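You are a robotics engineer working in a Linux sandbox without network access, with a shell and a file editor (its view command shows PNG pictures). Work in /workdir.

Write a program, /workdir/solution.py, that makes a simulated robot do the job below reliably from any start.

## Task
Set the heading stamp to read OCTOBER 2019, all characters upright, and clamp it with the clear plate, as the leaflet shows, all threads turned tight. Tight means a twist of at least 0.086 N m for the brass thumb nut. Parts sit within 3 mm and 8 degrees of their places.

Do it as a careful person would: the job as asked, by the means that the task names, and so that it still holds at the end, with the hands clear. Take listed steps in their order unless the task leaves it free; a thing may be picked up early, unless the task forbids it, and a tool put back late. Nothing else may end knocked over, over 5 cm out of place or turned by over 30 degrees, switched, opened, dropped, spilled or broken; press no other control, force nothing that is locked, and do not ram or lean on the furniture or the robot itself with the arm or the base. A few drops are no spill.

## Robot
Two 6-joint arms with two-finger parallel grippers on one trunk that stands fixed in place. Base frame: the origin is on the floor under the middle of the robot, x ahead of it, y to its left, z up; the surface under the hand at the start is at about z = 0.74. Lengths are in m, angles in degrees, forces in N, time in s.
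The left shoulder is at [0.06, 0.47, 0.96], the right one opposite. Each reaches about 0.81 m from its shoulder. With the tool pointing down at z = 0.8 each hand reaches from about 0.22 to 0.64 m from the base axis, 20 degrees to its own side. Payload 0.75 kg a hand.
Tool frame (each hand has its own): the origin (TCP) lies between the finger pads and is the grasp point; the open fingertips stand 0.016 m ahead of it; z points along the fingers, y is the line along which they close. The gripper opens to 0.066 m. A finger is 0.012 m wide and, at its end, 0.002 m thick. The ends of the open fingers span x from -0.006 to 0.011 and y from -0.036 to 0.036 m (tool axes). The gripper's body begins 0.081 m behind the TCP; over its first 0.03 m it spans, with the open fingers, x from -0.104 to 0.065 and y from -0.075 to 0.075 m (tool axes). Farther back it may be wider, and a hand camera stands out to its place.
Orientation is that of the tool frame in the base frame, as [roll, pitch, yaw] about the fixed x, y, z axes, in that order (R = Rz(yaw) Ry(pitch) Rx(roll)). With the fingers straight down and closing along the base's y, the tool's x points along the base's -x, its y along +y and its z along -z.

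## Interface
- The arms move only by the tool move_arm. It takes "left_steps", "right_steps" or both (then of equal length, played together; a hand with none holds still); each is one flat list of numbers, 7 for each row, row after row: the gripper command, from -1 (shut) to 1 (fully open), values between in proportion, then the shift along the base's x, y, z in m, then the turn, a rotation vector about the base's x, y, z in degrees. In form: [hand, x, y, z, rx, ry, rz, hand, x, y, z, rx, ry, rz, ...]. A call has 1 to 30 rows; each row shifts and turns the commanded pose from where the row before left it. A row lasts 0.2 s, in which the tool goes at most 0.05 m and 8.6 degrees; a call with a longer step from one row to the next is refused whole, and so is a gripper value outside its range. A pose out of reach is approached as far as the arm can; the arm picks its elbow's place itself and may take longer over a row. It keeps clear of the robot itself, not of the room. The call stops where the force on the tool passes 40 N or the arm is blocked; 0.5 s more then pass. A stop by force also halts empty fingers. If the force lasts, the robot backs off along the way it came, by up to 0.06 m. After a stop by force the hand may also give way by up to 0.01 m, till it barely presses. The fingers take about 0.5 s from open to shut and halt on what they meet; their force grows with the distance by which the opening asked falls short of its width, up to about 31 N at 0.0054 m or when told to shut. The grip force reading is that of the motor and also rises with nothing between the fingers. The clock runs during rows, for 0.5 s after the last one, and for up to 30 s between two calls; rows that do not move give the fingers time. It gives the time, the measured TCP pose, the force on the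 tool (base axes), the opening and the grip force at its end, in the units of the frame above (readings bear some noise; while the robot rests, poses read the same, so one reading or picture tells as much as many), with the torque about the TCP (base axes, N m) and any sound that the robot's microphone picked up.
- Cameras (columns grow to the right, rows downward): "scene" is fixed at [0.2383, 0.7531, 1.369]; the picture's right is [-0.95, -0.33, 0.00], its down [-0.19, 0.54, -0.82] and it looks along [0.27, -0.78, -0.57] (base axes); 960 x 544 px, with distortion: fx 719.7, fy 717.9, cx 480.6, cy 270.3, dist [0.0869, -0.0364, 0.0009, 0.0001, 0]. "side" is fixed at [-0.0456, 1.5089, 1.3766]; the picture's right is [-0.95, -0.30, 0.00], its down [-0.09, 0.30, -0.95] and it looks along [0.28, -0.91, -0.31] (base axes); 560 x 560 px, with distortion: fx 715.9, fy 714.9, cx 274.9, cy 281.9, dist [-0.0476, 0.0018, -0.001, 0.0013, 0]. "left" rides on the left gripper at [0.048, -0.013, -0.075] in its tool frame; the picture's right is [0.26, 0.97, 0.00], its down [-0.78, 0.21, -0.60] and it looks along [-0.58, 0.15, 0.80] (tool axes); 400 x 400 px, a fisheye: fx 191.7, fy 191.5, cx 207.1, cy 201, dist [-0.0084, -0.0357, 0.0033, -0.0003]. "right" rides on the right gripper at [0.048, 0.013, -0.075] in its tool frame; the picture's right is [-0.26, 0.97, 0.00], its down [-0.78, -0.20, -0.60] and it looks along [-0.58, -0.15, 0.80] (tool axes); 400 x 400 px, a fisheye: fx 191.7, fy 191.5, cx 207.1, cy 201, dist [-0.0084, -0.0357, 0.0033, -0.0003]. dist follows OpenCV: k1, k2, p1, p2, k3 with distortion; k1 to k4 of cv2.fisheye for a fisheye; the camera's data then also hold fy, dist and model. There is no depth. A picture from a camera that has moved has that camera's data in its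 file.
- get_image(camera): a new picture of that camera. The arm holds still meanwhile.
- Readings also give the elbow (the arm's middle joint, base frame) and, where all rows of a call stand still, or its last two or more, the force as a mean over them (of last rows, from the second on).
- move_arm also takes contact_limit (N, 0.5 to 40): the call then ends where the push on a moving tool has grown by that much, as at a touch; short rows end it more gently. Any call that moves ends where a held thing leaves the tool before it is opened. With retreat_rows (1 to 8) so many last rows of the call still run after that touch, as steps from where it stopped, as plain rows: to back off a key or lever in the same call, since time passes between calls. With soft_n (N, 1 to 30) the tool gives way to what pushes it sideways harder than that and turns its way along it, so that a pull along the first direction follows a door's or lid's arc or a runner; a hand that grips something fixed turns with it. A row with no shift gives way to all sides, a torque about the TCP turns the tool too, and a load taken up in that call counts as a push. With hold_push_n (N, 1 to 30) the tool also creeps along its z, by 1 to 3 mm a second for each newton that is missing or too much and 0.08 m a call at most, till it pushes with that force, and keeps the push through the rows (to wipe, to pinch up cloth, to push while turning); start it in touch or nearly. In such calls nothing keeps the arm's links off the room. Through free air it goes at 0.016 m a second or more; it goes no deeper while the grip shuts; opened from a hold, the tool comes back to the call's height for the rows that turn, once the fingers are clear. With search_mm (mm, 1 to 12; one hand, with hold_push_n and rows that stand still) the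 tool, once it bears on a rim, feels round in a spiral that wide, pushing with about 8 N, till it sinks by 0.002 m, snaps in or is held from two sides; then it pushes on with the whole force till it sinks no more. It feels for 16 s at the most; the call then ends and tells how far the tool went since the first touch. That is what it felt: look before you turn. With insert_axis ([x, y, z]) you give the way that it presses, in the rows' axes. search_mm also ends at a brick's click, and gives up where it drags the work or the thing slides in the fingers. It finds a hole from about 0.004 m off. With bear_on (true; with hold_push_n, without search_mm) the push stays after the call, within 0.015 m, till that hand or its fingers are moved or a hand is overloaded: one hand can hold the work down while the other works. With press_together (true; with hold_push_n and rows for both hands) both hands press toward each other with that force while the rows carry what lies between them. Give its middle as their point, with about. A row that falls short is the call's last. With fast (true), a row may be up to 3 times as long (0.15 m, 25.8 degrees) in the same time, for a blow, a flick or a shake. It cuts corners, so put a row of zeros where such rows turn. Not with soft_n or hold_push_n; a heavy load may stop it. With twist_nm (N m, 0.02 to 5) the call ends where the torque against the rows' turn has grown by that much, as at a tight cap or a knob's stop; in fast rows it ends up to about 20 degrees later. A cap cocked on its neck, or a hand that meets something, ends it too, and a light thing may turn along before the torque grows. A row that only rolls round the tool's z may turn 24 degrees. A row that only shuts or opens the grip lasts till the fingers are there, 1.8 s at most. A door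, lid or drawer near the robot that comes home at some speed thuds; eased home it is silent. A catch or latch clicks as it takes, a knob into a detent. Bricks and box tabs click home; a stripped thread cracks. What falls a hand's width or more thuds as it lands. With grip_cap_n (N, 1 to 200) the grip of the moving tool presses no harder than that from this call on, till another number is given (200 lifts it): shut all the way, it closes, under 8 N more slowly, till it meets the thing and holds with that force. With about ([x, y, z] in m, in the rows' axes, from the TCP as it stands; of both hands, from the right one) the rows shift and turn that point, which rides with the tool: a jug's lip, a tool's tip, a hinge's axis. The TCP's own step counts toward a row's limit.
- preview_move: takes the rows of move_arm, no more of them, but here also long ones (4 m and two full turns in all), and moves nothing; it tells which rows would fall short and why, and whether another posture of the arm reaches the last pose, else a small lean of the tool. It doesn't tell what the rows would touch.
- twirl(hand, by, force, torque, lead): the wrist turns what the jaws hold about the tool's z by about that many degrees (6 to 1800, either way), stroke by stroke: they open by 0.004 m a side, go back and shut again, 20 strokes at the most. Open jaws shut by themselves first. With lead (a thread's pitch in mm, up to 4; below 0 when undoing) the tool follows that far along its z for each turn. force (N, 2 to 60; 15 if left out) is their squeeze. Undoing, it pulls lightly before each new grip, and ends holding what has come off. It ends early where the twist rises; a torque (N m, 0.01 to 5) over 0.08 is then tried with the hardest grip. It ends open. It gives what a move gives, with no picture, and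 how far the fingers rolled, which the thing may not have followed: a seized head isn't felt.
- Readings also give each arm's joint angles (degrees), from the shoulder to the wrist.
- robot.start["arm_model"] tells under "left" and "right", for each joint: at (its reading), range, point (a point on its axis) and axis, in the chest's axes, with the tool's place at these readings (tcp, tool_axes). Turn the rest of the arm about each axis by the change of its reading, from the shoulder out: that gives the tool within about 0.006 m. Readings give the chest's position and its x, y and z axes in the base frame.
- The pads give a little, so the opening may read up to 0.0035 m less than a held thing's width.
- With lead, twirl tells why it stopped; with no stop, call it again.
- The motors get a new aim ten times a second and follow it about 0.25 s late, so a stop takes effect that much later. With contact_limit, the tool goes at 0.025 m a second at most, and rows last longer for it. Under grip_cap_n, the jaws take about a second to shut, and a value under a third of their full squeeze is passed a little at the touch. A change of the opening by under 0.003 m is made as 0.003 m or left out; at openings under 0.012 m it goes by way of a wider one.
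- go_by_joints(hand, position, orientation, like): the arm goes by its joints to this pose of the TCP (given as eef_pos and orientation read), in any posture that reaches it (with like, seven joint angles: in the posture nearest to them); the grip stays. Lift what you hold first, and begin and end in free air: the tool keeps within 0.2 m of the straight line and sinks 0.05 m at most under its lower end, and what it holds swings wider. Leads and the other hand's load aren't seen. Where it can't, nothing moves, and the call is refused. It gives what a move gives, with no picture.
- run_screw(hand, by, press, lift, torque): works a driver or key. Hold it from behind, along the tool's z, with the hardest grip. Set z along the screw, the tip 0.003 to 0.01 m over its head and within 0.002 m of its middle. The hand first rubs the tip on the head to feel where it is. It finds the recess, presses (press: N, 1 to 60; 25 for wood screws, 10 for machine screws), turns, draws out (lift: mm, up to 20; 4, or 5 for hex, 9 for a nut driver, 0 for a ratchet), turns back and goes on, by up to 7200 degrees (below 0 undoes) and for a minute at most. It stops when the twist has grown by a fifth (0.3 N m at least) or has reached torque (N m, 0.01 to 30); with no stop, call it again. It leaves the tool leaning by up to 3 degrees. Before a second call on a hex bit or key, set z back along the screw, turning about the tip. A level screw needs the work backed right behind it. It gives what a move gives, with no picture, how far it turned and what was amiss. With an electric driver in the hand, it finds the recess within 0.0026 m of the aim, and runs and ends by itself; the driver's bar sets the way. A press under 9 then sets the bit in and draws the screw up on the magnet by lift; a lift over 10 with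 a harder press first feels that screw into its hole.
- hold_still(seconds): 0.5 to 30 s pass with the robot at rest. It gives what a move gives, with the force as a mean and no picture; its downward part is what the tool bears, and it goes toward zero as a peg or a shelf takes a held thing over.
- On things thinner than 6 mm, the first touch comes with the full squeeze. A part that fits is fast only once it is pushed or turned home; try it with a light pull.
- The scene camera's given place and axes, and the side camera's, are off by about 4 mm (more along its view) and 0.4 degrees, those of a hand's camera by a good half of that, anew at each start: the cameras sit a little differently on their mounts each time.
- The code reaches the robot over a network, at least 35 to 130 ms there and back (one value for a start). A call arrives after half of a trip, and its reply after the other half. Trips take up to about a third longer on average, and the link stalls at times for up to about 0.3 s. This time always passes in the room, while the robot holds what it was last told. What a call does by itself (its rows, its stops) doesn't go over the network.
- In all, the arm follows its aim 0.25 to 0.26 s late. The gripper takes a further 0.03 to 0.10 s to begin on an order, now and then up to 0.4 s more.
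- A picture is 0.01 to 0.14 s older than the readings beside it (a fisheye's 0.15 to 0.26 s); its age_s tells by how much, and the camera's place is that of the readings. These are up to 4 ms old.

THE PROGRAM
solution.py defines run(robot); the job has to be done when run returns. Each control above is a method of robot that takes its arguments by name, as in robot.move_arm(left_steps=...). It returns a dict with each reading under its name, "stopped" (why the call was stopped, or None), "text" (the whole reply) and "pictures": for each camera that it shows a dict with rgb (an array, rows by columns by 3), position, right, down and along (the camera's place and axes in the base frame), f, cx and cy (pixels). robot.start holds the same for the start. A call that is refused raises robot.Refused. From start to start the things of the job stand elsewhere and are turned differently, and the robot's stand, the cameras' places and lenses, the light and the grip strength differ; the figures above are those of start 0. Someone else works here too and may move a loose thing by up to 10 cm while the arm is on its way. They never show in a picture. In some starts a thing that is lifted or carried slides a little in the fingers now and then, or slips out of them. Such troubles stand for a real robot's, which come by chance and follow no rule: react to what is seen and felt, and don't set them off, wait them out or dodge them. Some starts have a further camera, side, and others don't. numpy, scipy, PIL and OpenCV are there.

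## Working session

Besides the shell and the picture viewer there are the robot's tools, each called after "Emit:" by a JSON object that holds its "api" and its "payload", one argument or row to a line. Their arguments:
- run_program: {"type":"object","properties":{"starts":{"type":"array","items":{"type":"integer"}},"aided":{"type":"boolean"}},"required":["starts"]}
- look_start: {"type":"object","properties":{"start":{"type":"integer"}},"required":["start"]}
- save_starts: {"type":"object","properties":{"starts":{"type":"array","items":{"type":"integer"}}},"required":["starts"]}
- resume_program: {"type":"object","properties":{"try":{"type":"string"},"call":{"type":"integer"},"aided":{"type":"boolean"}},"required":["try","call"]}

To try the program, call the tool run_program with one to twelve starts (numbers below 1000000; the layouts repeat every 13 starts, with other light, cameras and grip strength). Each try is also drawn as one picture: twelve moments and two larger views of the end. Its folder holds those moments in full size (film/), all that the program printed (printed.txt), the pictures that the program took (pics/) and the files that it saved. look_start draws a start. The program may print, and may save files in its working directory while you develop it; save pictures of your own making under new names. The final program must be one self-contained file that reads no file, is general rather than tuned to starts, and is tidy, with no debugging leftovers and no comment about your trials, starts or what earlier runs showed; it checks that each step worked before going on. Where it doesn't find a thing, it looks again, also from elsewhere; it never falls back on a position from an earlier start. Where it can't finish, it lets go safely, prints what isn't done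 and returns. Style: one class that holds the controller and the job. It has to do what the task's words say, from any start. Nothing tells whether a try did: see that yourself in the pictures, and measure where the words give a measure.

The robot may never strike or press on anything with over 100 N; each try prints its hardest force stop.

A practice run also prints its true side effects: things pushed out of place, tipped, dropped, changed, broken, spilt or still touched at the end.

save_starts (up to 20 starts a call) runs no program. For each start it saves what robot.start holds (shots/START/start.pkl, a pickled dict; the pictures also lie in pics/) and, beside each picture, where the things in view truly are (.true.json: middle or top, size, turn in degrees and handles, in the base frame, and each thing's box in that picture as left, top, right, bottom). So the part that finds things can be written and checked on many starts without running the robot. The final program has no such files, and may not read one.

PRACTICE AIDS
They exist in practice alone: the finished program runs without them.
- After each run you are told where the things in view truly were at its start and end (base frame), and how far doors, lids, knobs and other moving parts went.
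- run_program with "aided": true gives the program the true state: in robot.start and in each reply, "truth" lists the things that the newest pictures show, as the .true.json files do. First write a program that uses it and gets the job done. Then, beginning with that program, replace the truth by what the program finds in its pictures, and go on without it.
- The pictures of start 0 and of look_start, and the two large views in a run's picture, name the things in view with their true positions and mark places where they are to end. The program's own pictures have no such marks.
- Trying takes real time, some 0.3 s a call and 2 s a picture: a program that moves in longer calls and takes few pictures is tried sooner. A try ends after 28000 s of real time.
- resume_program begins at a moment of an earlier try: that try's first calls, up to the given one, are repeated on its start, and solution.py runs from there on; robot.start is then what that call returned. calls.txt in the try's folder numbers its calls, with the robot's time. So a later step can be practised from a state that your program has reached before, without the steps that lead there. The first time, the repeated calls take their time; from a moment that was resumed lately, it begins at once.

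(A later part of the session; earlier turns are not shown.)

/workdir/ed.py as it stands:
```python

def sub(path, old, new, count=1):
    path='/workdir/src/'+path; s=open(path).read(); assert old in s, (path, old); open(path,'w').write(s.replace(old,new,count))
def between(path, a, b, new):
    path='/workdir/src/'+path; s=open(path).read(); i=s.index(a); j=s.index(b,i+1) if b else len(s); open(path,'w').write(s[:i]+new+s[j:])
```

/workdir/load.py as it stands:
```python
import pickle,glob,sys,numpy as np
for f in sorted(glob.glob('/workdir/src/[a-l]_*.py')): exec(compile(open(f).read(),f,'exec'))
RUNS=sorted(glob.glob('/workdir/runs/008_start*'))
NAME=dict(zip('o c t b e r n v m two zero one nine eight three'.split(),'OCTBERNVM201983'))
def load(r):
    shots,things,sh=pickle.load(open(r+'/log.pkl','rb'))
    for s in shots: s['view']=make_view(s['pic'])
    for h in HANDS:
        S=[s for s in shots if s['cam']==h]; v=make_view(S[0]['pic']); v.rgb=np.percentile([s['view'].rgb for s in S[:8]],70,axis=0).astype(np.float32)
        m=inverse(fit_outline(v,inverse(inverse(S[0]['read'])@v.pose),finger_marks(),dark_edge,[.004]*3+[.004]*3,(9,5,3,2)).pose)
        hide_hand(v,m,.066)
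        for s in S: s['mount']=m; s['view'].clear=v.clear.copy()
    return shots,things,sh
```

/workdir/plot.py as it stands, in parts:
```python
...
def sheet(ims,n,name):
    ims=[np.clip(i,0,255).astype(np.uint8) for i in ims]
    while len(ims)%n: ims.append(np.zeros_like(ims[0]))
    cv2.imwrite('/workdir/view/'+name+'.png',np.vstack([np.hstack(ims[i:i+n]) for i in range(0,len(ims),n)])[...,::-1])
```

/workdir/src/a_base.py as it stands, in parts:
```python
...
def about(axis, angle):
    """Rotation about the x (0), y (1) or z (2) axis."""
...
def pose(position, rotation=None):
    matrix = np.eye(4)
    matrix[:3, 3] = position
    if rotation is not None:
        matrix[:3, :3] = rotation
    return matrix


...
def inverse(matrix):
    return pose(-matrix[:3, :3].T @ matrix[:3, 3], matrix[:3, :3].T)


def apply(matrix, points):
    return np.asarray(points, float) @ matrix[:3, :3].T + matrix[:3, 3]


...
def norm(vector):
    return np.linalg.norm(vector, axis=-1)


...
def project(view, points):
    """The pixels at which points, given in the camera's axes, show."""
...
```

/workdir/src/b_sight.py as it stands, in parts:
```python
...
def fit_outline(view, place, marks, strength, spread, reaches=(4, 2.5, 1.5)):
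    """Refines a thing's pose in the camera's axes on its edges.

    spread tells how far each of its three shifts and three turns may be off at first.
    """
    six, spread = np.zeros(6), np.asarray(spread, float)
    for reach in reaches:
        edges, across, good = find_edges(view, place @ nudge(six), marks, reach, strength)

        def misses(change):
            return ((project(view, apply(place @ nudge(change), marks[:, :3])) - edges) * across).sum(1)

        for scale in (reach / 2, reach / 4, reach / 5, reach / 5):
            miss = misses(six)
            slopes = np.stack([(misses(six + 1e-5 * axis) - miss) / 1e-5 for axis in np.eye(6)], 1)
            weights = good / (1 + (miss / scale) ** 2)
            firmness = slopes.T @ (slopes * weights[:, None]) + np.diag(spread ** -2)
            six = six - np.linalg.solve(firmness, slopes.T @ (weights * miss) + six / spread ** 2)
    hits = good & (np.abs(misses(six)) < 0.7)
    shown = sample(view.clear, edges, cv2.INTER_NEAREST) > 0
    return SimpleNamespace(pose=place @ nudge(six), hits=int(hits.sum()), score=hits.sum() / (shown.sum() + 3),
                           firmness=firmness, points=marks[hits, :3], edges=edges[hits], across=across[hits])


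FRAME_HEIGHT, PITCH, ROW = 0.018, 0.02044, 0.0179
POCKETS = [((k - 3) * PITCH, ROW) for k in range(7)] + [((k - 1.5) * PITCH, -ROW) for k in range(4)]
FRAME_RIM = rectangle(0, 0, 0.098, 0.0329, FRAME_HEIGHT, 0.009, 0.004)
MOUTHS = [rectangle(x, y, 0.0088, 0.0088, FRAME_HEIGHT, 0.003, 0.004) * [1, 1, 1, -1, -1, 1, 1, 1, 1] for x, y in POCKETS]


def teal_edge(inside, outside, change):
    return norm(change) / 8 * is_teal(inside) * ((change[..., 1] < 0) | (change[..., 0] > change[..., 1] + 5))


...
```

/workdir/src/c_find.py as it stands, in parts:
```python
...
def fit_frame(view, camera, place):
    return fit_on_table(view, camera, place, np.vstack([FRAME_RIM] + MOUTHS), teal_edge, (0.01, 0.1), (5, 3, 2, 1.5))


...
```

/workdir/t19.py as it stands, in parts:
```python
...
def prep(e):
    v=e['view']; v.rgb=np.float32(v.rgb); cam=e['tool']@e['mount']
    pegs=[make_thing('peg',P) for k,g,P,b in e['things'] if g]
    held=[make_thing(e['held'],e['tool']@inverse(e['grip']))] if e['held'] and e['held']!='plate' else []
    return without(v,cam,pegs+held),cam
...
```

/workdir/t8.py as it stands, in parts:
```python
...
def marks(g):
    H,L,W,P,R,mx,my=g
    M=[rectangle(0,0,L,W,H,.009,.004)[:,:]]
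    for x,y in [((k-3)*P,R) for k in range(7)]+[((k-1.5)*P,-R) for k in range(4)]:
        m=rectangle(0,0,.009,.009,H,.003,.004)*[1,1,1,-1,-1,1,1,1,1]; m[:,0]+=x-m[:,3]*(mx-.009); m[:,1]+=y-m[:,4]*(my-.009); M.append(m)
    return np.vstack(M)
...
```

```bash
cd /workdir && cat src/p_job.py; cat show.py t19.py; ls runs | tail -20
```

```text
    # ------------------------------------------------------------ the plate

    def loose(self, kind):
        return [thing for thing in self.things if thing.kind == kind and thing not in self.mounted]

    def pick(self, kind, near):
        if not self.loose(kind):
            self.look_for(lambda: self.loose(kind))
        return min(self.loose(kind), key=lambda thing: norm(thing.pose[:2, 3] - near[:2]))

    def plate_pose(self, height=LEDGE + PEG_HEIGHT, turn=0.0):
        return self.frame.pose @ pose([0, 0, height + KNOB_HEIGHT], about(2, turn))

    def sits_at(self, shot, kind, place, within):
        """Whether a picture shows the plate's knob or a nut at this place."""
        fit = fit_round(shot.view, self.camera(shot), kind, place)
        print("   sits", kind, np.round((inverse(place) @ fit.pose)[:2, 3] * 1e3, 1), round(fit.score, 2), round(fit.shown, 2), np.round(fit.colours, 2).tolist())
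        return fit.score > 0.2 and norm(fit.pose[:2, 3] - place[:2, 3]) < within

    def set_plate(self):
        plate = self.pick("plate", self.frame.pose[:3, 3])
        arm = self.fetch(plate, [self.plate_pose(turn=turn) for turn in (0, np.pi)])
        if arm is None:
            return
        turn = min((0, np.pi), key=lambda turn: self.strain(arm, self.plate_pose(turn=turn) @ arm.grip))

        def holes():
            place = inverse(self.frame.pose) @ self.tool(arm) @ inverse(arm.grip)
            return apply(place, [(x, 0, -KNOB_HEIGHT) for x in (-STUD_X, STUD_X)])

        for twist in deg([0, 0, 0.7, -0.7, 1.4, -1.4]):
            def goal(height):
                return self.plate_pose(height, turn + twist) @ arm.grip

            self.hover_over_frame(arm, lambda: goal(STUD_HEIGHT + 0.01))
            self.glide(arm, goal(STUD_HEIGHT + 0.006), goal(STUD_HEIGHT - 0.009), back=raised)
            print("   plate peck", round(np.degrees(lean_of(self.tool(arm)))), np.round(holes() * 1e3, 1).tolist(), self.reply[arm.name + "_wrist_force"])
            if holes()[:, 2].max() > STUD_HEIGHT - 0.0055:
                self.feel_down(arm, 5, 2.5)
                print("   plate search", np.round(holes() * 1e3, 1).tolist(), (self.reply["stopped"] or "")[30:])
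            else:
                self.move(arm, raised(self.tool(arm), -0.008), stride=0.004)
                print("   plate seat", np.round(holes() * 1e3, 1).tolist())
            if holes()[:, 2].max() < STUD_HEIGHT - 0.008:
                self.release(arm, self.plate_pose(turn=turn))
                shot = self.shoot(arm)
                self.check_frame(shot)
                if self.sits_at(shot, "plate", plate.pose, 0.0025):
                    self.mounted.append(plate)
                return
        raise Setback("the plate won't go onto the studs")

    # ------------------------------------------------------------ bringing the frame within reach

    def stud(self, k, frame=None):
        return (self.frame.pose if frame is None else frame) @ pose([STUD_X * (2 * k - 1), 0, STUD_HEIGHT])

    def stretch(self, frame):
        """How far the farther stud is from its nearest shoulder."""
        return max(min(norm((self.stud(k, frame)[:3, 3] - arm.shoulder - arm.model[6:9])[:2]) for arm in self.arms) for k in (0, 1))

    def dragged(self, k, heading):
        """The frame's poses as a stud is drawn toward the heading, till both are in easy reach; None if anything is in the way."""
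        poses, body = [self.frame.pose], box_points(self.frame.boxes[0] + [[0, 0, 0.002], [0, 0, 0.01]], 0.008)
        riders, lever = self.riders() + [self.frame], STUD_X * (2 * k - 1)
        while self.stretch(poses[-1]) > EASY_REACH - 0.012:
            step = 0.004 * about(2, heading - yaw_of(poses[-1]))[:, 0]
            turn = step[1] * lever / (lever ** 2 + 0.055 ** 2)
            poses.append(poses[-1] @ pose(step - [0, turn * lever, 0], about(2, turn)))
            if len(poses) > 28 or self.clearance(poses[-1:], body, riders) < min(0.012, self.clearance(poses[:1], body, riders) - 0.001):
                return None
        return poses

    def slide_frame(self):
        """Draws the frame along the table by a stud, since a nut can only be turned from straight above."""
        ways, points = [], hand_points(0.018)
        for k, heading in itertools.product((0, 1), deg(np.arange(90, 271, 15))):
            poses = self.dragged(k, heading)
            for arm, lean in itertools.product(self.arms if poses else [], deg(np.arange(0, 36, 5))):
                ends = [self.stud(k, frame)[:3, 3] - 0.001 * UP for frame in (poses[0], poses[-1])]
                tools = [grip_at(end, bearing(ends[0] - arm.shoulder), lean) for end in ends]
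                if self.clearance(tools, points, [self.frame] + self.mounted) > 0.001:
                    ways.append((max(self.strain(arm, tool) for tool in tools) + 0.05 * len(poses), arm, k, poses, tools[0]))
        if min((way[0] for way in ways), default=np.inf) == np.inf:
            raise Setback("there is no room to draw the frame nearer")
        _, arm, k, poses, tool = min(ways, key=lambda way: way[0])
        grip, shift = inverse(self.stud(k)) @ tool, (self.stud(k, poses[-1]) - self.stud(k))[:3, 3]
        arm.opening = 0.022
        self.hover_over_frame(arm, lambda: drawn_back(self.stud(k) @ grip, 0.03))
        self.descend(arm, self.stud(k) @ grip)
        self.set_opening(arm, 0.0)
        start = self.tool(arm)
        print("   slide", arm.name, k, np.round(shift, 3), round(np.degrees(lean_of(tool))), arm.width, round(self.stretch(self.frame.pose), 3))
        try:
            if not 0.002 < arm.width < 0.008:
                raise Setback("the fingers have missed the stud")
            self.move(arm, shifted(start, shift + 0.006 * unit(shift)), stride=0.004)
        finally:
            share = np.clip((self.tool(arm) - start)[:3, 3] @ shift / (shift @ shift), 0, 1)
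            print("   slid", np.round((self.tool(arm) - start)[:3, 3], 3), self.reply[arm.name + "_wrist_force"], arm.width)
            self.put_frame(poses[round(share * (len(poses) - 1))])
            self.let_go(arm, 0.024)
        self.view_frame(arm)

    # ------------------------------------------------------------ the nuts

    def nut_pose(self, k, depth):
        """Where a nut is when its foot lies so deep under the top of a stud."""
        return raised(self.stud(k), NUT_HEIGHT - depth)

    def over_stud(self, arm, k, depth, grip):
        """The tool's pose for holding a nut there, with the wrist wound back for a stroke."""
        place = self.nut_pose(k, depth)
        return place @ pose([0, 0, 0], about(2, self.joints_for(arm, place @ grip)[5] + STROKE / 2)) @ grip

    def start_nut(self, k):
        """Sets a nut on a stud and gives it its first turn."""
        nut = self.pick("nut", self.stud(k)[:3, 3])
        arm = self.fetch(nut, [self.nut_pose(k, 0) @ pose([0, 0, 0], about(2, turn)) for turn in deg(np.arange(0, 360, 60))])
        if arm is None:
            return

        def foot():
            return apply(inverse(self.stud(k)) @ self.tool(arm) @ inverse(arm.grip), -NUT_HEIGHT * UP)

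        def is_on():
            return -LEAD_IN - 0.003 < foot()[2] < -0.002

        for _ in range(4):
            self.hover_over_frame(arm, lambda: self.over_stud(arm, k, -0.01, arm.grip))
            self.glide(arm, *(self.over_stud(arm, k, depth, arm.grip) for depth in (-0.006, LEAD_IN + 0.001)), back=raised)
            print("   nut peck", np.round(foot() * 1e3, 1), self.reply[arm.name + "_wrist_force"])
            self.roll(arm, STROKE / 2, deg(12), twist_nm=0.15)
            print("   nut roll", np.round(foot() * 1e3, 1), self.reply[arm.name + "_wrist_force"], self.reply["stopped"])
            if is_on() and not self.reply["stopped"]:
                arm.held, nut.pose, nut.stud, nut.turned = None, self.nut_pose(k, LEAD_IN), k, STROKE
                self.things.append(nut)
                self.mounted.append(nut)
                self.set_opening(arm, 0.032)
                return
            self.roll(arm, -STROKE / 2 - deg(10), deg(20))
        raise Setback("the nut won't go onto its stud")

    def nut_on(self, k):
        return next((nut for nut in self.mounted if nut.kind == "nut" and nut.stud == k), None)

    def grip_nut(self, arm, nut):
        """Winds the wrist back and grips a nut on its stud; a hand that has strayed comes down on it anew."""
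        depth = min(LEAD_IN + THREAD * nut.turned / (2 * np.pi), SEAT)
        nut.pose = self.nut_pose(nut.stud, depth)
        grip = grip_at(-0.005 * UP, 0, 0, PAD * [0.1, 1, 1])

        def goal(height=0.0):
            return raised(self.over_stud(arm, nut.stud, depth, grip), height)

        def stray():
            return (self.tool(arm) - goal())[:3, 3]

        def settle():
            self.send(arm, self.rows_to(arm, np.r_[(self.joints_for(arm, goal()) + arm.sag)[:5], arm.command[5]]))

        if arm.in_step and norm(stray()) < 0.006:
            settle()
            self.roll(arm, -STROKE / 2, deg(23))
        print("   stray", np.round(stray() * 1e3, 1))
        if not arm.in_step or norm(stray()[:2]) > 0.0025 or not -0.003 < stray()[2] < 0.003:
            arm.opening = 0.032
            shot = self.hover_over_frame(arm, lambda: goal(0.025))
            if not self.sits_at(shot, "nut", self.nut_pose(nut.stud, depth), 0.004):
                self.mounted.remove(nut)
                self.forget(nut)
                self.lost_at = nut.pose[:3, 3]
                raise Setback("the nut isn't on its stud")
            self.descend(arm, goal())
            settle()
        self.set_opening(arm, 0.0)
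        if not 0.015 < arm.width < 0.021:
            self.let_go(arm, 0.032)
            raise Setback("the fingers have missed the nut")

    def turn_nut(self, nut, most):
        """Turns a nut stroke by stroke till it has gone so far in all, or is tight; tells whether it is."""
        arm = self.nearest_arm(nut.pose[:3, 3])
        while nut.turned < most - deg(20):
            self.grip_nut(arm, nut)
            start = arm.q[5]
            stopped = self.roll(arm, min(STROKE / 2, start + most - nut.turned), deg(12), twist_nm=0.15)
            nut.turned += arm.q[5] - start
            print("   stroke", round(np.degrees(nut.turned)), arm.width, self.reply[arm.name + "_wrist_torque"][2], round(np.degrees(arm.command[5] - arm.q[5]), 1), self.reply["stopped"], self.reply.get("sound"))
            self.set_opening(arm, 0.032)
            if stopped:
                return True
        return False

    # ------------------------------------------------------------ the job

    def pocket_done(self, k):
        return any(self.pocket_of(peg) == k and self.is_set(peg) for peg in self.things)

    def frame_in_reach(self):
        return self.stretch(self.frame.pose) < EASY_REACH

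    def achieve(self, done, step, tries):
        """Repeats a step till it is done; after each setback the hands are emptied."""
        for _ in range(tries):
            if done():
                return True
            try:
                for arm in self.arms:
                    if arm.held:
                        self.empty_hand(arm)
                step()
            except Setback as setback:
                print("SETBACK", setback)
        return bool(done())

    def run(self):
        if self.frame is None:
            self.survey()
        self.report()
        if not any(map(self.is_set, self.things)):
            self.achieve(self.frame_in_reach, self.slide_frame, 2)
        for k in range(len(WORDS)):
            print("peg", k, WORDS[k], self.reply["time_s"])
            if not self.achieve(lambda: self.pocket_done(k), lambda: self.set_peg(k), 8):
                return
            self.recalibrate()
        if not self.achieve(lambda: self.mounted, self.set_plate, 5) or not self.achieve(self.frame_in_reach, self.slide_frame, 3):
            return
        for k in (0, 1):
            if not self.achieve(lambda: self.nut_on(k), lambda: self.start_nut(k), 5):
                return
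            self.turn_nut(self.nut_on(k), 2 * np.pi * ((SEAT - LEAD_IN) / THREAD - 0.3))
        for k in (1, 0):
            self.turn_nut(self.nut_on(k), 2 * np.pi * 8)
        for arm in self.arms:
            self.park(arm)

    def report(self):
        print(" | ".join(f"{thing.glyph or thing.kind} {thing.pose[0, 3]:.3f} {thing.pose[1, 3]:.3f} {np.degrees(yaw_of(thing.pose)):.0f}" for thing in self.things))


def run(robot):
    StampSetter(robot).run()
import sys,builtins,pickle
exec(open('load.py').read()); builtins.Thing=Thing
from plot import sheet
def draw(im,view,pts,col,z,off):
    for p in project(view,pts): cv2.circle(im,tuple(np.int32(((p+.5)*z-.5-off)*4)),3,col,-1,cv2.LINE_AA,2)
def edges(box):
    c=corners_of(box); return np.vstack([np.linspace(a,b,int(norm(a-b)/.002)+2) for a,b in itertools.combinations(c,2) if (a!=b).sum()==1])
def crop(e,z=3,win=(110,50,310,250),over=True):
    v=e['view']; im=cv2.resize(v.rgb,None,fx=z,fy=z,interpolation=cv2.INTER_CUBIC)[win[1]*z:win[3]*z,win[0]*z:win[2]*z].copy(); off=np.array(win[:2])*z
    if over and e['mount'] is not None:
        cam=e['tool']@e['mount']
        for kind,g,P,boxes in e['things']:
            if kind=='frame':
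                draw(im,v,apply(inverse(cam)@P,np.vstack([FRAME_RIM]+MOUTHS)[:,:3]),(255,0,0),z,off)
                draw(im,v,apply(inverse(cam)@P,[(x+.003*np.cos(a),.003*np.sin(a),STUD_HEIGHT) for x in(-STUD_X,STUD_X) for a in np.arange(8)*np.pi/4]),(255,0,255),z,off)
        if e['held']:
            for b in BODIES[e['held']]: draw(im,v,apply(inverse(e['mount'])@inverse(e['grip']),edges(np.array(b))),(0,0,255),z,off)
    cv2.putText(im,str(e['call']),(5,20),0,.6,(255,255,0),2); return im
if __name__=='__main__':
    L=pickle.load(open('runs/%s/log.pkl'%sys.argv[1],'rb')); calls=[int(c) for c in sys.argv[2].split(',')]
    z=int(sys.argv[3]) if len(sys.argv)>3 else 2; win=eval(sys.argv[4]) if len(sys.argv)>4 else (110,70,310,270); over=len(sys.argv)<6
    sheet([crop(e,z,win,over) for c in calls for e in L if e['call']==c],max(1,1300//(z*(win[2]-win[0]))),'a')
import pickle,builtins,sys,glob
exec(open('/workdir/load.py').read()); builtins.Thing=Thing
np.set_printoptions(suppress=True,linewidth=200)
def prep(e):
    v=e['view']; v.rgb=np.float32(v.rgb); cam=e['tool']@e['mount']
    pegs=[make_thing('peg',P) for k,g,P,b in e['things'] if g]
    held=[make_thing(e['held'],e['tool']@inverse(e['grip']))] if e['held'] and e['held']!='plate' else []
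    return without(v,cam,pegs+held),cam
if __name__=='__main__':
  L=pickle.load(open('runs/028_start0/log.pkl','rb'))
  F=[P for e in L if e['call']==93 for k,g,P,b in e['things'] if k=='frame'][0]
  for e in L:
    if e['call'] in (93,95,98,100):
        w,cam=prep(e); out=[]
        for turn,sh in ((0,0),(0,PITCH),(0,-PITCH),(np.pi,.01),(np.pi,-.01)):
            G=F@pose([sh,0,0],about(2,turn)); f=fit_frame(w,cam,G); d=inverse(G)@f.pose
            out.append((f.hits,round(float(f.score),2),(d[:2,3]*1e3).round(1)))
        print(e['call'],out)
        if e['call'] in(93,95):
            f=fit_frame(w,cam,F); im=cv2.resize(w.rgb,None,fx=3,fy=3,interpolation=cv2.INTER_CUBIC)
            for p in f.edges: cv2.circle(im,tuple(np.int32((p+.5)*3)),2,(255,0,0),-1)
            globals().setdefault('ims',[]).append(im[:600,350:900])
  from plot import sheet; sheet(ims,2,'a')
017_start2
017_start3
017_start5
017_start7
018_start0
019_start0
020_start0
021_start0
022_start0
023_start0
024_start0
025_start0
026_start0
027_start0
028_start0
028_start1
028_start3
028_start4
028_start5
028_start7
```

```bash
cd /workdir && cat load.py plot.py t17.py calls.py && python3 - <<'P'
from ed import *
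sub('b_sight.py','''    hits = good & (np.abs(misses(six)) < 0.7)
''','''    hits = good & (np.abs(misses(six)) < np.maximum(0.7, 0.0005 * view.focal[0] / norm(apply(place, marks[:, :3]))))
''')
P
./build.sh src/z_dev.py; python3 - <<'P'
import pickle,builtins
exec(open('/workdir/load.py').read()); builtins.Thing=Thing
L=pickle.load(open('/workdir/runs/028_start1/log.pkl','rb'))
print(L[30]['truth'][:3]); print([t['name'] if 'name' in t else t for t in L[30]['truth']][:30])
P
```

```text
import pickle,glob,sys,numpy as np
for f in sorted(glob.glob('/workdir/src/[a-l]_*.py')): exec(compile(open(f).read(),f,'exec'))
RUNS=sorted(glob.glob('/workdir/runs/008_start*'))
NAME=dict(zip('o c t b e r n v m two zero one nine eight three'.split(),'OCTBERNVM201983'))
def load(r):
    shots,things,sh=pickle.load(open(r+'/log.pkl','rb'))
    for s in shots: s['view']=make_view(s['pic'])
    for h in HANDS:
        S=[s for s in shots if s['cam']==h]; v=make_view(S[0]['pic']); v.rgb=np.percentile([s['view'].rgb for s in S[:8]],70,axis=0).astype(np.float32)
        m=inverse(fit_outline(v,inverse(inverse(S[0]['read'])@v.pose),finger_marks(),dark_edge,[.004]*3+[.004]*3,(9,5,3,2)).pose)
        hide_hand(v,m,.066)
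        for s in S: s['mount']=m; s['view'].clear=v.clear.copy()
    return shots,things,sh
import numpy as np,cv2
def panel(series,title='',size=(420,300),xl=None,yl=None):
    W,H=size; im=np.full((H,W,3),255,np.uint8)
    X=np.concatenate([np.asarray(s[0],float) for s in series]);Y=np.concatenate([np.asarray(s[1],float) for s in series])
    xl=xl or (np.percentile(X,.2),np.percentile(X,99.8)); yl=yl or (np.percentile(Y,.2),np.percentile(Y,99.8))
    f=lambda x,y:(int(40+(x-xl[0])/(xl[1]-xl[0]+1e-12)*(W-50)),int(H-20-(y-yl[0])/(yl[1]-yl[0]+1e-12)*(H-40)))
    for k in range(5):
        x=xl[0]+(xl[1]-xl[0])*k/4;y=yl[0]+(yl[1]-yl[0])*k/4
        cv2.line(im,f(x,yl[0]),f(x,yl[1]),(225,)*3);cv2.line(im,f(xl[0],y),f(xl[1],y),(225,)*3)
        cv2.putText(im,'%.3g'%x,(f(x,0)[0]-14,H-5),0,.35,(0,0,0));cv2.putText(im,'%.3g'%y,(1,f(0,y)[1]+3),0,.35,(0,0,0))
    cols=[(220,0,0),(0,0,230),(0,150,0),(200,120,0),(150,0,150),(0,150,150),(90,90,90),(0,0,0)]
    for i,s in enumerate(series):
        p=[f(np.clip(x,-1e3,1e3),np.clip(y,-1e3,1e3)) for x,y in zip(s[0],s[1])]
        for q in p: cv2.circle(im,q,1,cols[i%8],-1)
        if len(s)>2: cv2.polylines(im,[np.array(p)],False,cols[i%8])
    cv2.putText(im,title,(45,13),0,.45,(0,0,0)); return im
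def sheet(ims,n,name):
    ims=[np.clip(i,0,255).astype(np.uint8) for i in ims]
    while len(ims)%n: ims.append(np.zeros_like(ims[0]))
    cv2.imwrite('/workdir/view/'+name+'.png',np.vstack([np.hstack(ims[i:i+n]) for i in range(0,len(ims),n)])[...,::-1])
import pickle,builtins,sys,glob
exec(open('/workdir/load.py').read()); builtins.Thing=Thing
for r in sorted(glob.glob('runs/%s*'%sys.argv[1])):
    out=[]; D=[]
    for e in pickle.load(open(r+'/log.pkl','rb')):
        if e['held'] and e['truth']:
            P=e['tool']@inverse(e['grip']); c=apply(P,[0,0,{'peg':-.0165,'nut':-.007,'plate':-.013}[e['held']]])
            t=min(e['truth'],key=lambda t:norm(np.array(t['centre'])-c)); d=(np.array(t['centre'])-c)*1e3
            D.append((e['call'],e['glyph'] or e['held'],d,t['tilt']))
    if D:
        m=np.median([d[2] for d in D],0)
        print(r,m.round(1),len(D),' | '.join('%d%s %.0f,%.0f,%.0f t%d'%(c,g,*(d-m),t) for c,g,d,t in D if norm(d-m)>float(sys.argv[2]) or t>4))
import pickle,builtins,sys
exec(open('/workdir/load.py').read()); builtins.Thing=Thing
L=pickle.load(open('/workdir/runs/%s/log.pkl'%sys.argv[1],'rb'))
print(','.join(str(e['call']) for e in L if eval(sys.argv[2],dict(e))))
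1833 solution.py
[{'name': 'stamp frame', 'centre': [0.519, -0.138, 0.765], 'size': [0.196, 0.066, 0.05], 'yaw': 6.0, 'tilt': 0, 'foot_top_z': [0.74, 0.79]}, {'name': 'letter o peg', 'centre': [0.382, -0.177, 0.756], 'size': [0.016, 0.016, 0.033], 'yaw': 18.0, 'tilt': 0, 'foot_top_z': [0.74, 0.773]}, {'name': 'letter c peg', 'centre': [0.418, -0.004, 0.756], 'size': [0.016, 0.016, 0.033], 'yaw': -104.0, 'tilt': 0, 'foot_top_z': [0.74, 0.773]}]
['stamp frame', 'letter o peg', 'letter c peg', 'letter t peg', 'letter o peg', 'letter b peg', 'letter e peg', 'letter r peg', 'figure two peg', 'figure zero peg', 'figure one peg', 'figure nine peg', 'clear clamp plate', 'brass thumb nut', 'brass thumb nut', 'figure eight peg']
```

```bash
cd /workdir && cat > t20.py <<'P'
import time
from multiprocessing import Pool
from t19 import *
ALIASES = [pose([k * PITCH, 0, 0]) for k in (-2, -1, 1, 2)] + [pose([k * PITCH, 0, 0], about(2, np.pi)) for k in (-1.5, -0.5, 0, 0.5, 1.5)]
def job(r):
    L=pickle.load(open(r+'/log.pkl','rb')); out=[]
    for e in L:
        F=[P for k,g,P,b in e['things'] if k=='frame']
        if not F or e['mount'] is None or norm(e['tool'][:2,3]-F[0][:2,3])>.1: continue
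        if r.endswith('t0') and e['call']>93: continue
        w,cam=prep(e); t=time.time(); f=fit_frame(w,cam,F[0]); t=time.time()-t
        A=[fit_frame(w,cam,f.pose@a) for a in ALIASES]; a=max(A,key=lambda f:f.hits*f.score)
        far=[fit_frame(w,cam,f.pose@pose([dx,dy,0],about(2,tt))) for dx,dy,tt in ((.01,.012,.3),(-.03,.035,0),(.04,-.02,-.5),(0,.036,0),(0,-.036,0))]; b=max(far,key=lambda f:f.hits*f.score*(norm(f.pose-F[0]).max()>.01))
        out.append('%d%s %d/%.2f a%d/%.2f f%d/%.2f'%(e['call'],(e['held'] or '-')[:2],f.hits,f.score,a.hits,a.score,b.hits,b.score)+('!' if a.hits*a.score>f.hits*f.score*.9 else ''))
    return r+' %.3f\n'%t+' | '.join(out)
if __name__=='__main__':
    for o in Pool(6).map(job,sorted(glob.glob('runs/028*'))): print(o)
P
nproc; python3 t20.py
```

```text
2
runs/028_start0 0.047
93pe 136/0.60 a124/0.56 f29/0.12
runs/028_start1 0.020
88pe 81/0.79 a61/0.47 f21/0.15 | 93- 152/0.75 a125/0.54 f41/0.26 | 104pe 86/0.82 a68/0.52 f22/0.14 | 109- 137/0.76 a104/0.51 f34/0.23 | 112- 167/0.71 a143/0.58 f33/0.20 | 114- 177/0.85 a130/0.62 f31/0.12 | 121pe 126/0.61 a116/0.58 f26/0.12 | 123pe 143/0.80 a126/0.62 f26/0.10 | 126pe 125/0.60 a118/0.60 f23/0.11! | 131- 105/0.54 a97/0.54 f21/0.11! | 139pe 101/0.55 a99/0.51 f23/0.13! | 141pe 126/0.77 a118/0.56 f29/0.11 | 144pe 100/0.52 a90/0.53 f23/0.12! | 149- 79/0.44 a81/0.46 f17/0.09! | 158pe 107/0.75 a101/0.66 f30/0.14 | 163- 135/0.74 a112/0.59 f30/0.13 | 179- 90/0.75 a79/0.59 f27/0.16 | 184pe 98/0.68 a77/0.78 f31/0.14 | 189- 109/0.74 a93/0.69 f28/0.12 | 215pe 98/0.80 a98/0.71 f24/0.12 | 220- 103/0.76 a93/0.66 f26/0.13 | 236pe 59/0.82 a55/0.53 f17/0.12 | 241- 95/0.78 a87/0.51 f35/0.16 | 251pe 47/0.84 a48/0.54 f12/0.08 | 256- 81/0.79 a77/0.50 f28/0.13 | 266pe 53/0.64 a50/0.45 f18/0.10 | 271- 53/0.73 a51/0.46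 f19/0.10 | 291- 37/0.80 a38/0.44 f9/0.05 | 293- 33/0.79 a33/0.43 f9/0.05 | 295- 36/0.82 a36/0.46 f7/0.04 | 315pe 10/0.43 a9/0.31 f12/0.07 | 320- 25/0.89 a25/0.40 f6/0.03 | 340pl 50/0.57 a52/0.43 f14/0.25 | 345- 57/0.64 a57/0.44 f14/0.16 | 350- 31/0.86 a31/0.65 f8/0.09 | 357- 50/0.43 a50/0.36 f16/0.07 | 365nu 15/0.41 a18/0.30 f3/0.04 | 411nu 24/0.83 a24/0.77 f7/0.19! | 413nu 32/0.47 a32/0.32 f13/0.06 | 416nu 25/0.83 a25/0.76 f6/0.16! | 424- 26/0.72 a25/0.58 f8/0.10 | 449- 26/0.76 a26/0.63 f7/0.09 | 459- 26/0.74 a25/0.60 f6/0.11 | 474- 28/0.85 a27/0.69 f9/0.11 | 484- 16/0.33 a16/0.22 f5/0.03
runs/028_start3 0.012
89- 134/0.68 a125/0.62 f47/0.29 | 94pe 136/0.60 a127/0.60 f37/0.16! | 96pe 210/0.80 a159/0.65 f60/0.20 | 99pe 131/0.60 a122/0.58 f34/0.15 | 106pe 137/0.63 a125/0.61 f29/0.12 | 113pe 124/0.56 a118/0.56 f32/0.14! | 115pe 206/0.78 a167/0.67 f58/0.19 | 118pe 117/0.54 a113/0.57 f29/0.13! | 123- 127/0.59 a115/0.61 f33/0.14! | 140- 136/0.72 a128/0.70 f38/0.26! | 145pe 123/0.56 a115/0.54 f31/0.15! | 147pe 185/0.78 a168/0.63 f40/0.14 | 150pe 121/0.56 a117/0.55 f28/0.13! | 155- 131/0.58 a118/0.55 f26/0.11 | 172- 111/0.69 a105/0.68 f23/0.20! | 177pe 111/0.52 a101/0.49 f22/0.10 | 179pe 182/0.81 a157/0.61 f27/0.13 | 182pe 117/0.55 a111/0.50 f24/0.11 | 187- 115/0.57 a100/0.52 f24/0.11 | 197pe 106/0.54 a94/0.58 f24/0.11! | 199pe 166/0.78 a136/0.57 f27/0.12 | 202pe 110/0.55 a107/0.52 f19/0.10! | 207- 97/0.55 a87/0.46 f22/0.11 | 227- 125/0.72 a105/0.64 f32/0.14 | 232pe 81/0.51 a85/0.44 f18/0.10 | 234pe 146/0.74 a119/0.53 f25/0.12 | 237pe 91/0.58 a91/0.48 f19/0.11 | 244pe 89/0.56 a91/0.47 f14/0.08 | 246pe 143/0.73 a128/0.51 f27/0.13 | 249pe 86/0.56 a80/0.43 f16/0.09 | 254- 80/0.59 a65/0.47 f21/0.12 | 271- 126/0.77 a101/0.53 f32/0.12 | 276pe 83/0.58 a81/0.57 f21/0.09! | 281- 88/0.58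 a74/0.52 f24/0.10 | 301pe 86/0.63 a77/0.61 f20/0.09 | 306- 68/0.49 a71/0.59 f13/0.06! | 314pe 65/0.64 a59/0.50 f25/0.12 | 319- 61/0.68 a45/0.44 f22/0.10 | 329pe 61/0.59 a62/0.49 f26/0.13 | 334- 87/0.77 a83/0.54 f22/0.10 | 344pe 56/0.67 a55/0.50 f16/0.09 | 349- 80/0.82 a80/0.59 f20/0.12 | 351- 51/0.48 a53/0.37 f16/0.07 | 359pe 54/0.79 a52/0.55 f16/0.11 | 364- 79/0.90 a79/0.67 f17/0.12 | 385pl 47/0.49 a47/0.35 f14/0.11 | 390- 52/0.57 a52/0.40 f14/0.10 | 408nu 26/0.67 a26/0.62 f12/0.17! | 436- 30/0.34 a30/0.28 f12/0.10 | 446- 22/0.47 a32/0.53 f11/0.11! | 456- 14/0.12 a35/0.38 f11/0.09! | 482nu 16/0.42 a16/0.26 f9/0.07 | 505- 39/0.76 a39/0.52 f8/0.05 | 536- 23/0.44 a22/0.38 f12/0.16 | 546- 26/0.54 a26/0.37 f11/0.10
runs/028_start4 0.040
65- 118/0.80 a98/0.53 f42/0.19 | 72- 259/0.84 a206/0.67 f50/0.18 | 103pe 81/0.79 a67/0.53 f22/0.19 | 108- 156/0.73 a131/0.54 f46/0.26 | 123- 200/0.76 a161/0.62 f36/0.15 | 128pe 89/0.85 a76/0.58 f21/0.13 | 133- 146/0.75 a115/0.51 f31/0.17 | 155pe 100/0.82 a86/0.59 f22/0.12 | 160- 150/0.78 a109/0.51 f25/0.11 | 170pe 93/0.65 a82/0.53 f22/0.10 | 175- 119/0.66 a89/0.50 f22/0.10
runs/028_start5 0.024
65- 205/0.75 a167/0.71 f54/0.20 | 72- 8/0.03 a22/0.07 f52/0.17! | 98- 111/0.51 a99/0.42 f24/0.22 | 103pe 106/0.54 a107/0.52 f40/0.18! | 105pe 203/0.76 a157/0.58 f47/0.30 | 108pe 103/0.53 a100/0.56 f38/0.17! | 113- 122/0.66 a119/0.60 f41/0.19 | 115- 190/0.73 a171/0.64 f39/0.13 | 139pe 91/0.79 a71/0.52 f20/0.15 | 144- 139/0.73 a95/0.45 f27/0.15 | 152pe 123/0.60 a119/0.53 f25/0.11 | 154pe 172/0.73 a144/0.57 f30/0.18 | 157pe 121/0.59 a121/0.52 f22/0.10 | 162- 109/0.58 a113/0.57 f22/0.10! | 170pe 102/0.54 a107/0.53 f25/0.11! | 172pe 167/0.72 a136/0.55 f26/0.15 | 175pe 116/0.61 a111/0.56 f28/0.13 | 180- 96/0.58 a89/0.47 f15/0.08 | 202pe 112/0.79 a111/0.63 f30/0.13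 | 207- 150/0.79 a130/0.66 f33/0.13 | 232pe 106/0.76 a105/0.63 f31/0.12 | 237- 119/0.79 a111/0.63 f34/0.14 | 258pe 101/0.72 a97/0.69 f34/0.15! | 263- 105/0.74 a95/0.77 f32/0.14! | 271pe 60/0.81 a51/0.46 f17/0.11 | 276- 87/0.75 a67/0.42 f21/0.11 | 290- 21/0.24 a20/0.19 f18/0.22 | 295pe 57/0.63 a50/0.47 f18/0.09 | 300- 54/0.60 a44/0.37 f16/0.08 | 310pe 24/0.52 a24/0.34 f12/0.07 | 315- 38/0.56 a37/0.32 f12/0.06 | 323pe 49/0.80 a49/0.58 f12/0.10 | 328- 58/0.68 a58/0.50 f17/0.13 | 336pl 54/0.62 a58/0.46 f15/0.23 | 341- 48/0.56 a54/0.43 f14/0.16 | 344- 31/0.48 a31/0.41 f8/0.04 | 349nu 20/0.30 a21/0.22 f8/0.05 | 367- 24/0.40 a25/0.31 f8/0.06 | 392nu 16/0.27 a17/0.34 f6/0.03! | 445- 24/0.30 a24/0.23 f6/0.05
runs/028_start7 0.012
65- 178/0.71 a140/0.68 f44/0.17 | 110pe 17/0.15 a89/0.67 f14/0.12! | 112pe 152/0.56 a198/0.74 f48/0.30! | 120- 244/0.92 a207/0.85 f62/0.22 | 128pe 102/0.52 a97/0.61 f37/0.17! | 130pe 195/0.75 a155/0.58 f35/0.24 | 133pe 105/0.54 a108/0.56 f32/0.14! | 138- 108/0.57 a103/0.49 f30/0.13 | 143- 147/0.85 a121/0.58 f35/0.20 | 148pe 123/0.56 a118/0.50 f26/0.13 | 150pe 184/0.74 a156/0.58 f28/0.21 | 153pe 129/0.59 a115/0.53 f28/0.13 | 158- 116/0.54 a111/0.54 f25/0.12! | 177- 170/0.83 a135/0.56 f31/0.13 | 182pe 113/0.57 a107/0.50 f24/0.12 | 184pe 187/0.78 a155/0.60 f32/0.18 | 187pe 102/0.52 a110/0.48 f25/0.13! | 192- 117/0.58 a104/0.52 f26/0.13 | 197- 125/0.81 a107/0.56 f24/0.13 | 202pe 107/0.77 a92/0.62 f35/0.17 | 207- 156/0.81 a122/0.63 f29/0.14 | 212- 169/0.80 a134/0.59 f36/0.13 | 217pe 107/0.75 a103/0.61 f31/0.14 | 222- 120/0.76 a100/0.60 f33/0.14 | 242pe 99/0.67 a100/0.62 f30/0.13! | 247- 128/0.76 a118/0.61 f32/0.13 | 259pe 105/0.74 a103/0.63 f32/0.14 | 264- 105/0.75 a93/0.68 f35/0.15 | 272pe 61/0.61 a50/0.53 f17/0.08 | 277- 52/0.55 a49/0.46 f15/0.07 | 287pe 35/0.61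 a35/0.38 f13/0.09 | 292- 57/0.63 a46/0.47 f17/0.09 | 301pe 48/0.60 a46/0.43 f20/0.12 | 306- 53/0.69 a51/0.47 f19/0.11 | 316pe 44/0.77 a47/0.57 f13/0.11 | 321- 47/0.77 a47/0.53 f15/0.10 | 326- 3/0.06 a3/0.06 f1/0.01! | 336- 11/0.55 a12/0.43 f6/0.18 | 341pl 51/0.59 a51/0.40 f12/0.19 | 346- 54/0.62 a57/0.45 f24/0.11 | 349- 30/0.59 a30/0.40 f8/0.06 | 356- 19/0.18 a59/0.34 f13/0.05! | 364nu 20/0.33 a20/0.24 f6/0.04 | 382- 21/0.27 a20/0.19 f7/0.04 | 395- 20/0.26 a21/0.20 f9/0.05 | 423nu 15/0.33 a15/0.33 f5/0.03! | 425nu 55/0.61 a57/0.44 f8/0.06 | 428nu 18/0.37 a18/0.37 f7/0.04! | 456- 19/0.26 a29/0.32 f7/0.04! | 458- 32/0.31 a32/0.22 f10/0.04 | 461- 36/0.65 a36/0.49 f9/0.05 | 486- 51/0.71 a43/0.62 f7/0.05
```

```bash
cd /workdir && cat > t21.py <<'P'
from t19 import *
from plot import sheet
ims=[]
for r,c in (('028_start3',94),('028_start3',89),('028_start7',110),('028_start7',112),('028_start5',72),('028_start3',456)):
    e=[e for e in pickle.load(open('runs/%s/log.pkl'%r,'rb')) if e['call']==c][0]
    F=[P for k,g,P,b in e['things'] if k=='frame'][0]
    w,cam=prep(e); f=fit_frame(w,cam,F); z=2
    im=cv2.resize(w.rgb*(0.6+0.4*w.clear[...,None]),None,fx=z,fy=z,interpolation=cv2.INTER_CUBIC)
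    for p in project(w,apply(inverse(cam)@f.pose,np.vstack([FRAME_RIM]+MOUTHS)[:,:3])): cv2.circle(im,tuple(np.int32((p+.5)*z)),1,(255,255,0),-1)
    for p in f.edges: cv2.circle(im,tuple(np.int32((p+.5)*z)),1,(255,0,0),-1)
    ims.append(im[:400,190:620])
sheet(ims,3,'a')
P
python3 t21.py; grep -n -A12 -E "^\[10[0-9]\]" runs/028_start7/log.txt | head -40; grep -E "^\[(6[5-9]|7[0-9])\]" runs/028_start5/log.txt | cut -c1-150
```

```text
18:[106]    descended [-0.  -0.7 -0.2]
19:[107]    took right peg O width 0.0149 lean 0 room 0.021
20-[112]    frame [-19.   -1.1] -9.15
21-[112] SETBACK the frame has moved out of reach
22-[116]    set down [ 0.42 -0.18] [ 1.2 -0.4 -0.2]
23-[124]    descended [0.3 0.8 1.6]
24-[125]    took right peg O width 0.0149 lean 8 room 0.03
25-[130]    frame [0.3 0.1] -0.01
26-[134]    peck 0 8 [-0.8  0.3 13.8] [-12.2, -11.2, 9.9]
27-[135]    search [-0.7 -0.3  1.4] 6  it sank and bears again, or is held from two sides; the commanded pose is now the measured one
28-[138] peg 1 C 289.3
29-[144]    descended [-0.5 -1.4 -0.3]
30-[145]    took right peg C width 0.0149 lean 0 room 0.023
31-[150]    frame [ 0.1 -0.6] 0.07
[65]    frame [-0.2  0.1] -0.2
[66]    descended [-1.2 -0.2  0.6]
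[67]    slide right 0 [-0.025 -0.026  0.   ] 10 0.0052 0.606
[68]    slid [-0.038 -0.022 -0.004] [15.8, 18.7, -7.9] 0.0052
[68]    frame [23.7 -6. ] 13.37
[72]    frame [ -8.6 -11. ] -2.11
[72] peg 0 O 129.5
[77]    descended [-1.1 -0.5  0.7]
[78]    took right peg O width 0.0148 lean 25 room 0.03
```

View /workdir/view/a.png

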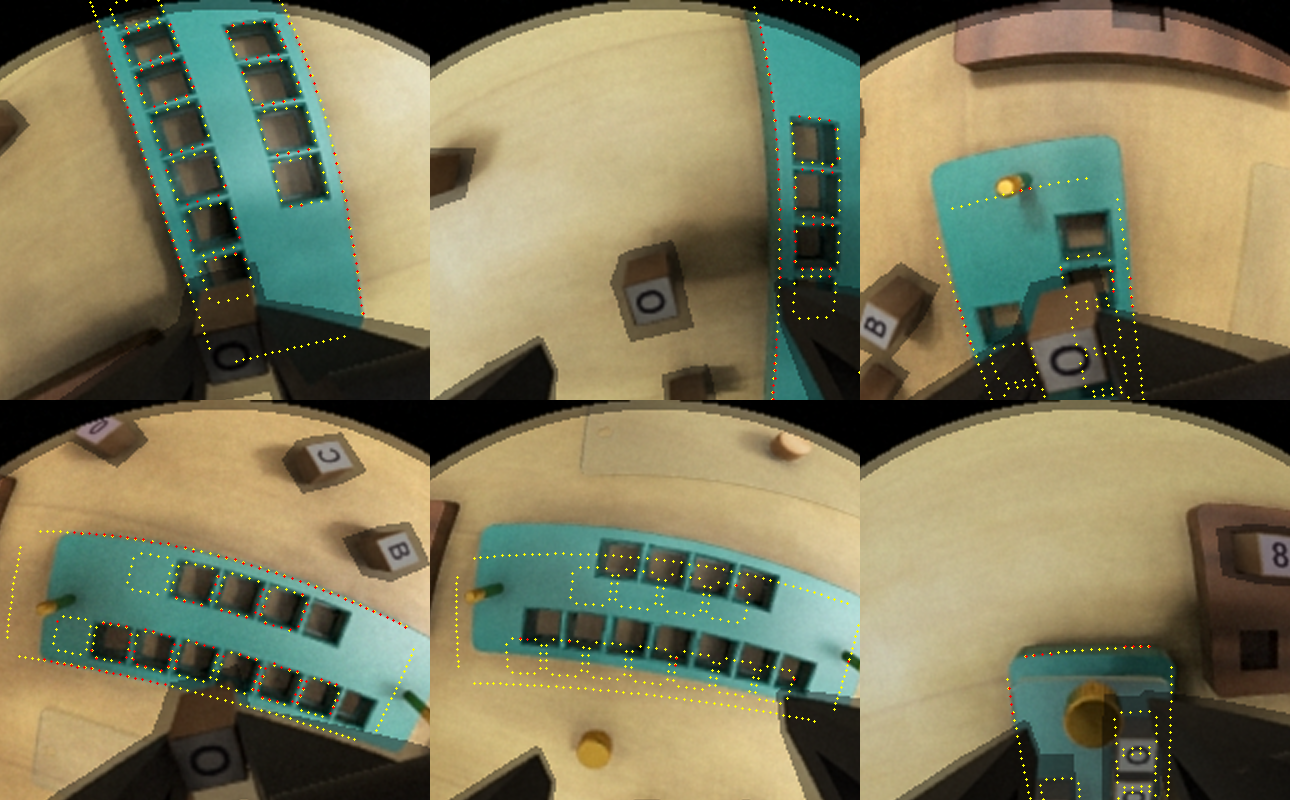

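```bash
cd /workdir && python3 - <<'P'
from ed import *
sub('b_sight.py','''

def teal_edge(''','''FRAME_MARKS = np.vstack([FRAME_RIM] + MOUTHS + [FRAME_RIM[FRAME_RIM[:, 3] != 0]] * 2)  # the ends count threefold
LOOK_ALIKES = ([pose([k * PITCH, 0, 0]) for k in (-2, -1, 1, 2)]
               + [pose([k * PITCH, 0, 0], about(2, np.pi)) for k in (-1.5, -0.5, 0, 0.5, 1.5)])


def teal_edge(''')
sub('b_sight.py','''for x, y in POCKETS]
FRAME_MARKS''','''for x, y in POCKETS]
FRAME_MARKS''')
sub('c_find.py','np.vstack([FRAME_RIM] + MOUTHS), teal_edge','FRAME_MARKS, teal_edge')
P
sed -i 's/out.append(\(.*\))$/out.append(\1) if a.hits*a.score>f.hits*f.score*.88 and a.hits>40 or b.score>.25 else None/' t20.py; python3 t20.py
```

```text
runs/028_start0 0.038

runs/028_start1 0.015
93- 188/0.75 a125/0.48 f53/0.27 | 109- 187/0.79 a143/0.56 f51/0.27 | 126pe 130/0.61 a123/0.57 f33/0.15 | 184pe 98/0.68 a92/0.64 f31/0.14 | 340pl 102/0.68 a103/0.55 f38/0.43 | 345- 111/0.73 a111/0.57 f38/0.28 | 357- 93/0.52 a99/0.48 f40/0.12! | 411nu 56/0.92 a56/0.89 f15/0.22! | 416nu 57/0.92 a57/0.88 f16/0.23! | 424- 61/0.80 a64/0.77 f18/0.17! | 449- 60/0.81 a60/0.74 f20/0.10! | 459- 60/0.79 a63/0.77 f15/0.14! | 474- 64/0.88 a63/0.80 f19/0.16
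runs/028_start3 0.014
89- 131/0.62 a125/0.61 f47/0.29! | 94pe 136/0.60 a127/0.59 f37/0.15! | 99pe 131/0.60 a122/0.58 f34/0.14 | 113pe 124/0.56 a118/0.56 f32/0.13! | 118pe 117/0.54 a116/0.55 f29/0.12! | 140- 136/0.68 a133/0.61 f38/0.26 | 145pe 123/0.56 a115/0.54 f31/0.12! | 150pe 121/0.56 a117/0.55 f28/0.11! | 172- 111/0.65 a108/0.65 f38/0.16! | 276pe 83/0.52 a86/0.50 f21/0.09! | 408nu 58/0.65 a58/0.62 f26/0.24! | 446- 52/0.52 a76/0.66 f24/0.13! | 456- 33/0.20 a83/0.57 f16/0.11! | 536- 53/0.49 a53/0.47 f22/0.19!
runs/028_start4 0.029
103pe 136/0.83 a120/0.64 f47/0.27 | 108- 221/0.79 a184/0.61 f68/0.30
runs/028_start5 0.031
72- 10/0.03 a53/0.15 f52/0.14! | 98- 148/0.59 a112/0.47 f35/0.26 | 103pe 110/0.54 a109/0.50 f37/0.16! | 105pe 257/0.78 a169/0.51 f59/0.26 | 108pe 103/0.52 a108/0.50 f38/0.17! | 152pe 121/0.58 a119/0.53 f25/0.11 | 154pe 223/0.75 a160/0.50 f55/0.26 | 162- 115/0.57 a113/0.55 f23/0.11! | 170pe 109/0.51 a103/0.53 f25/0.11! | 175pe 123/0.58 a113/0.57 f29/0.13! | 258pe 101/0.72 a97/0.69 f34/0.15! | 336pl 106/0.70 a105/0.55 f37/0.34 | 341- 98/0.65 a100/0.53 f36/0.29 | 367- 43/0.39 a46/0.35 f20/0.09! | 392nu 45/0.49 a45/0.49 f18/0.07!
runs/028_start7 0.013
110pe 12/0.07 a146/0.76 f13/0.10! | 112pe 152/0.45 a254/0.77 f50/0.25! | 128pe 102/0.52 a99/0.55 f37/0.15! | 133pe 105/0.54 a108/0.53 f32/0.13! | 158- 118/0.54 a111/0.54 f25/0.12! | 187pe 103/0.51 a108/0.47 f24/0.12! | 242pe 99/0.60 a100/0.62 f30/0.13! | 316pe 80/0.71 a89/0.65 f25/0.16! | 336- 15/0.48 a18/0.36 f13/0.27 | 341pl 82/0.55 a88/0.46 f33/0.31! | 356- 19/0.11 a84/0.35 f13/0.04! | 428nu 46/0.58 a50/0.63 f19/0.09! | 456- 51/0.49 a58/0.47 f21/0.10! | 458- 46/0.28 a49/0.23 f22/0.07
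```

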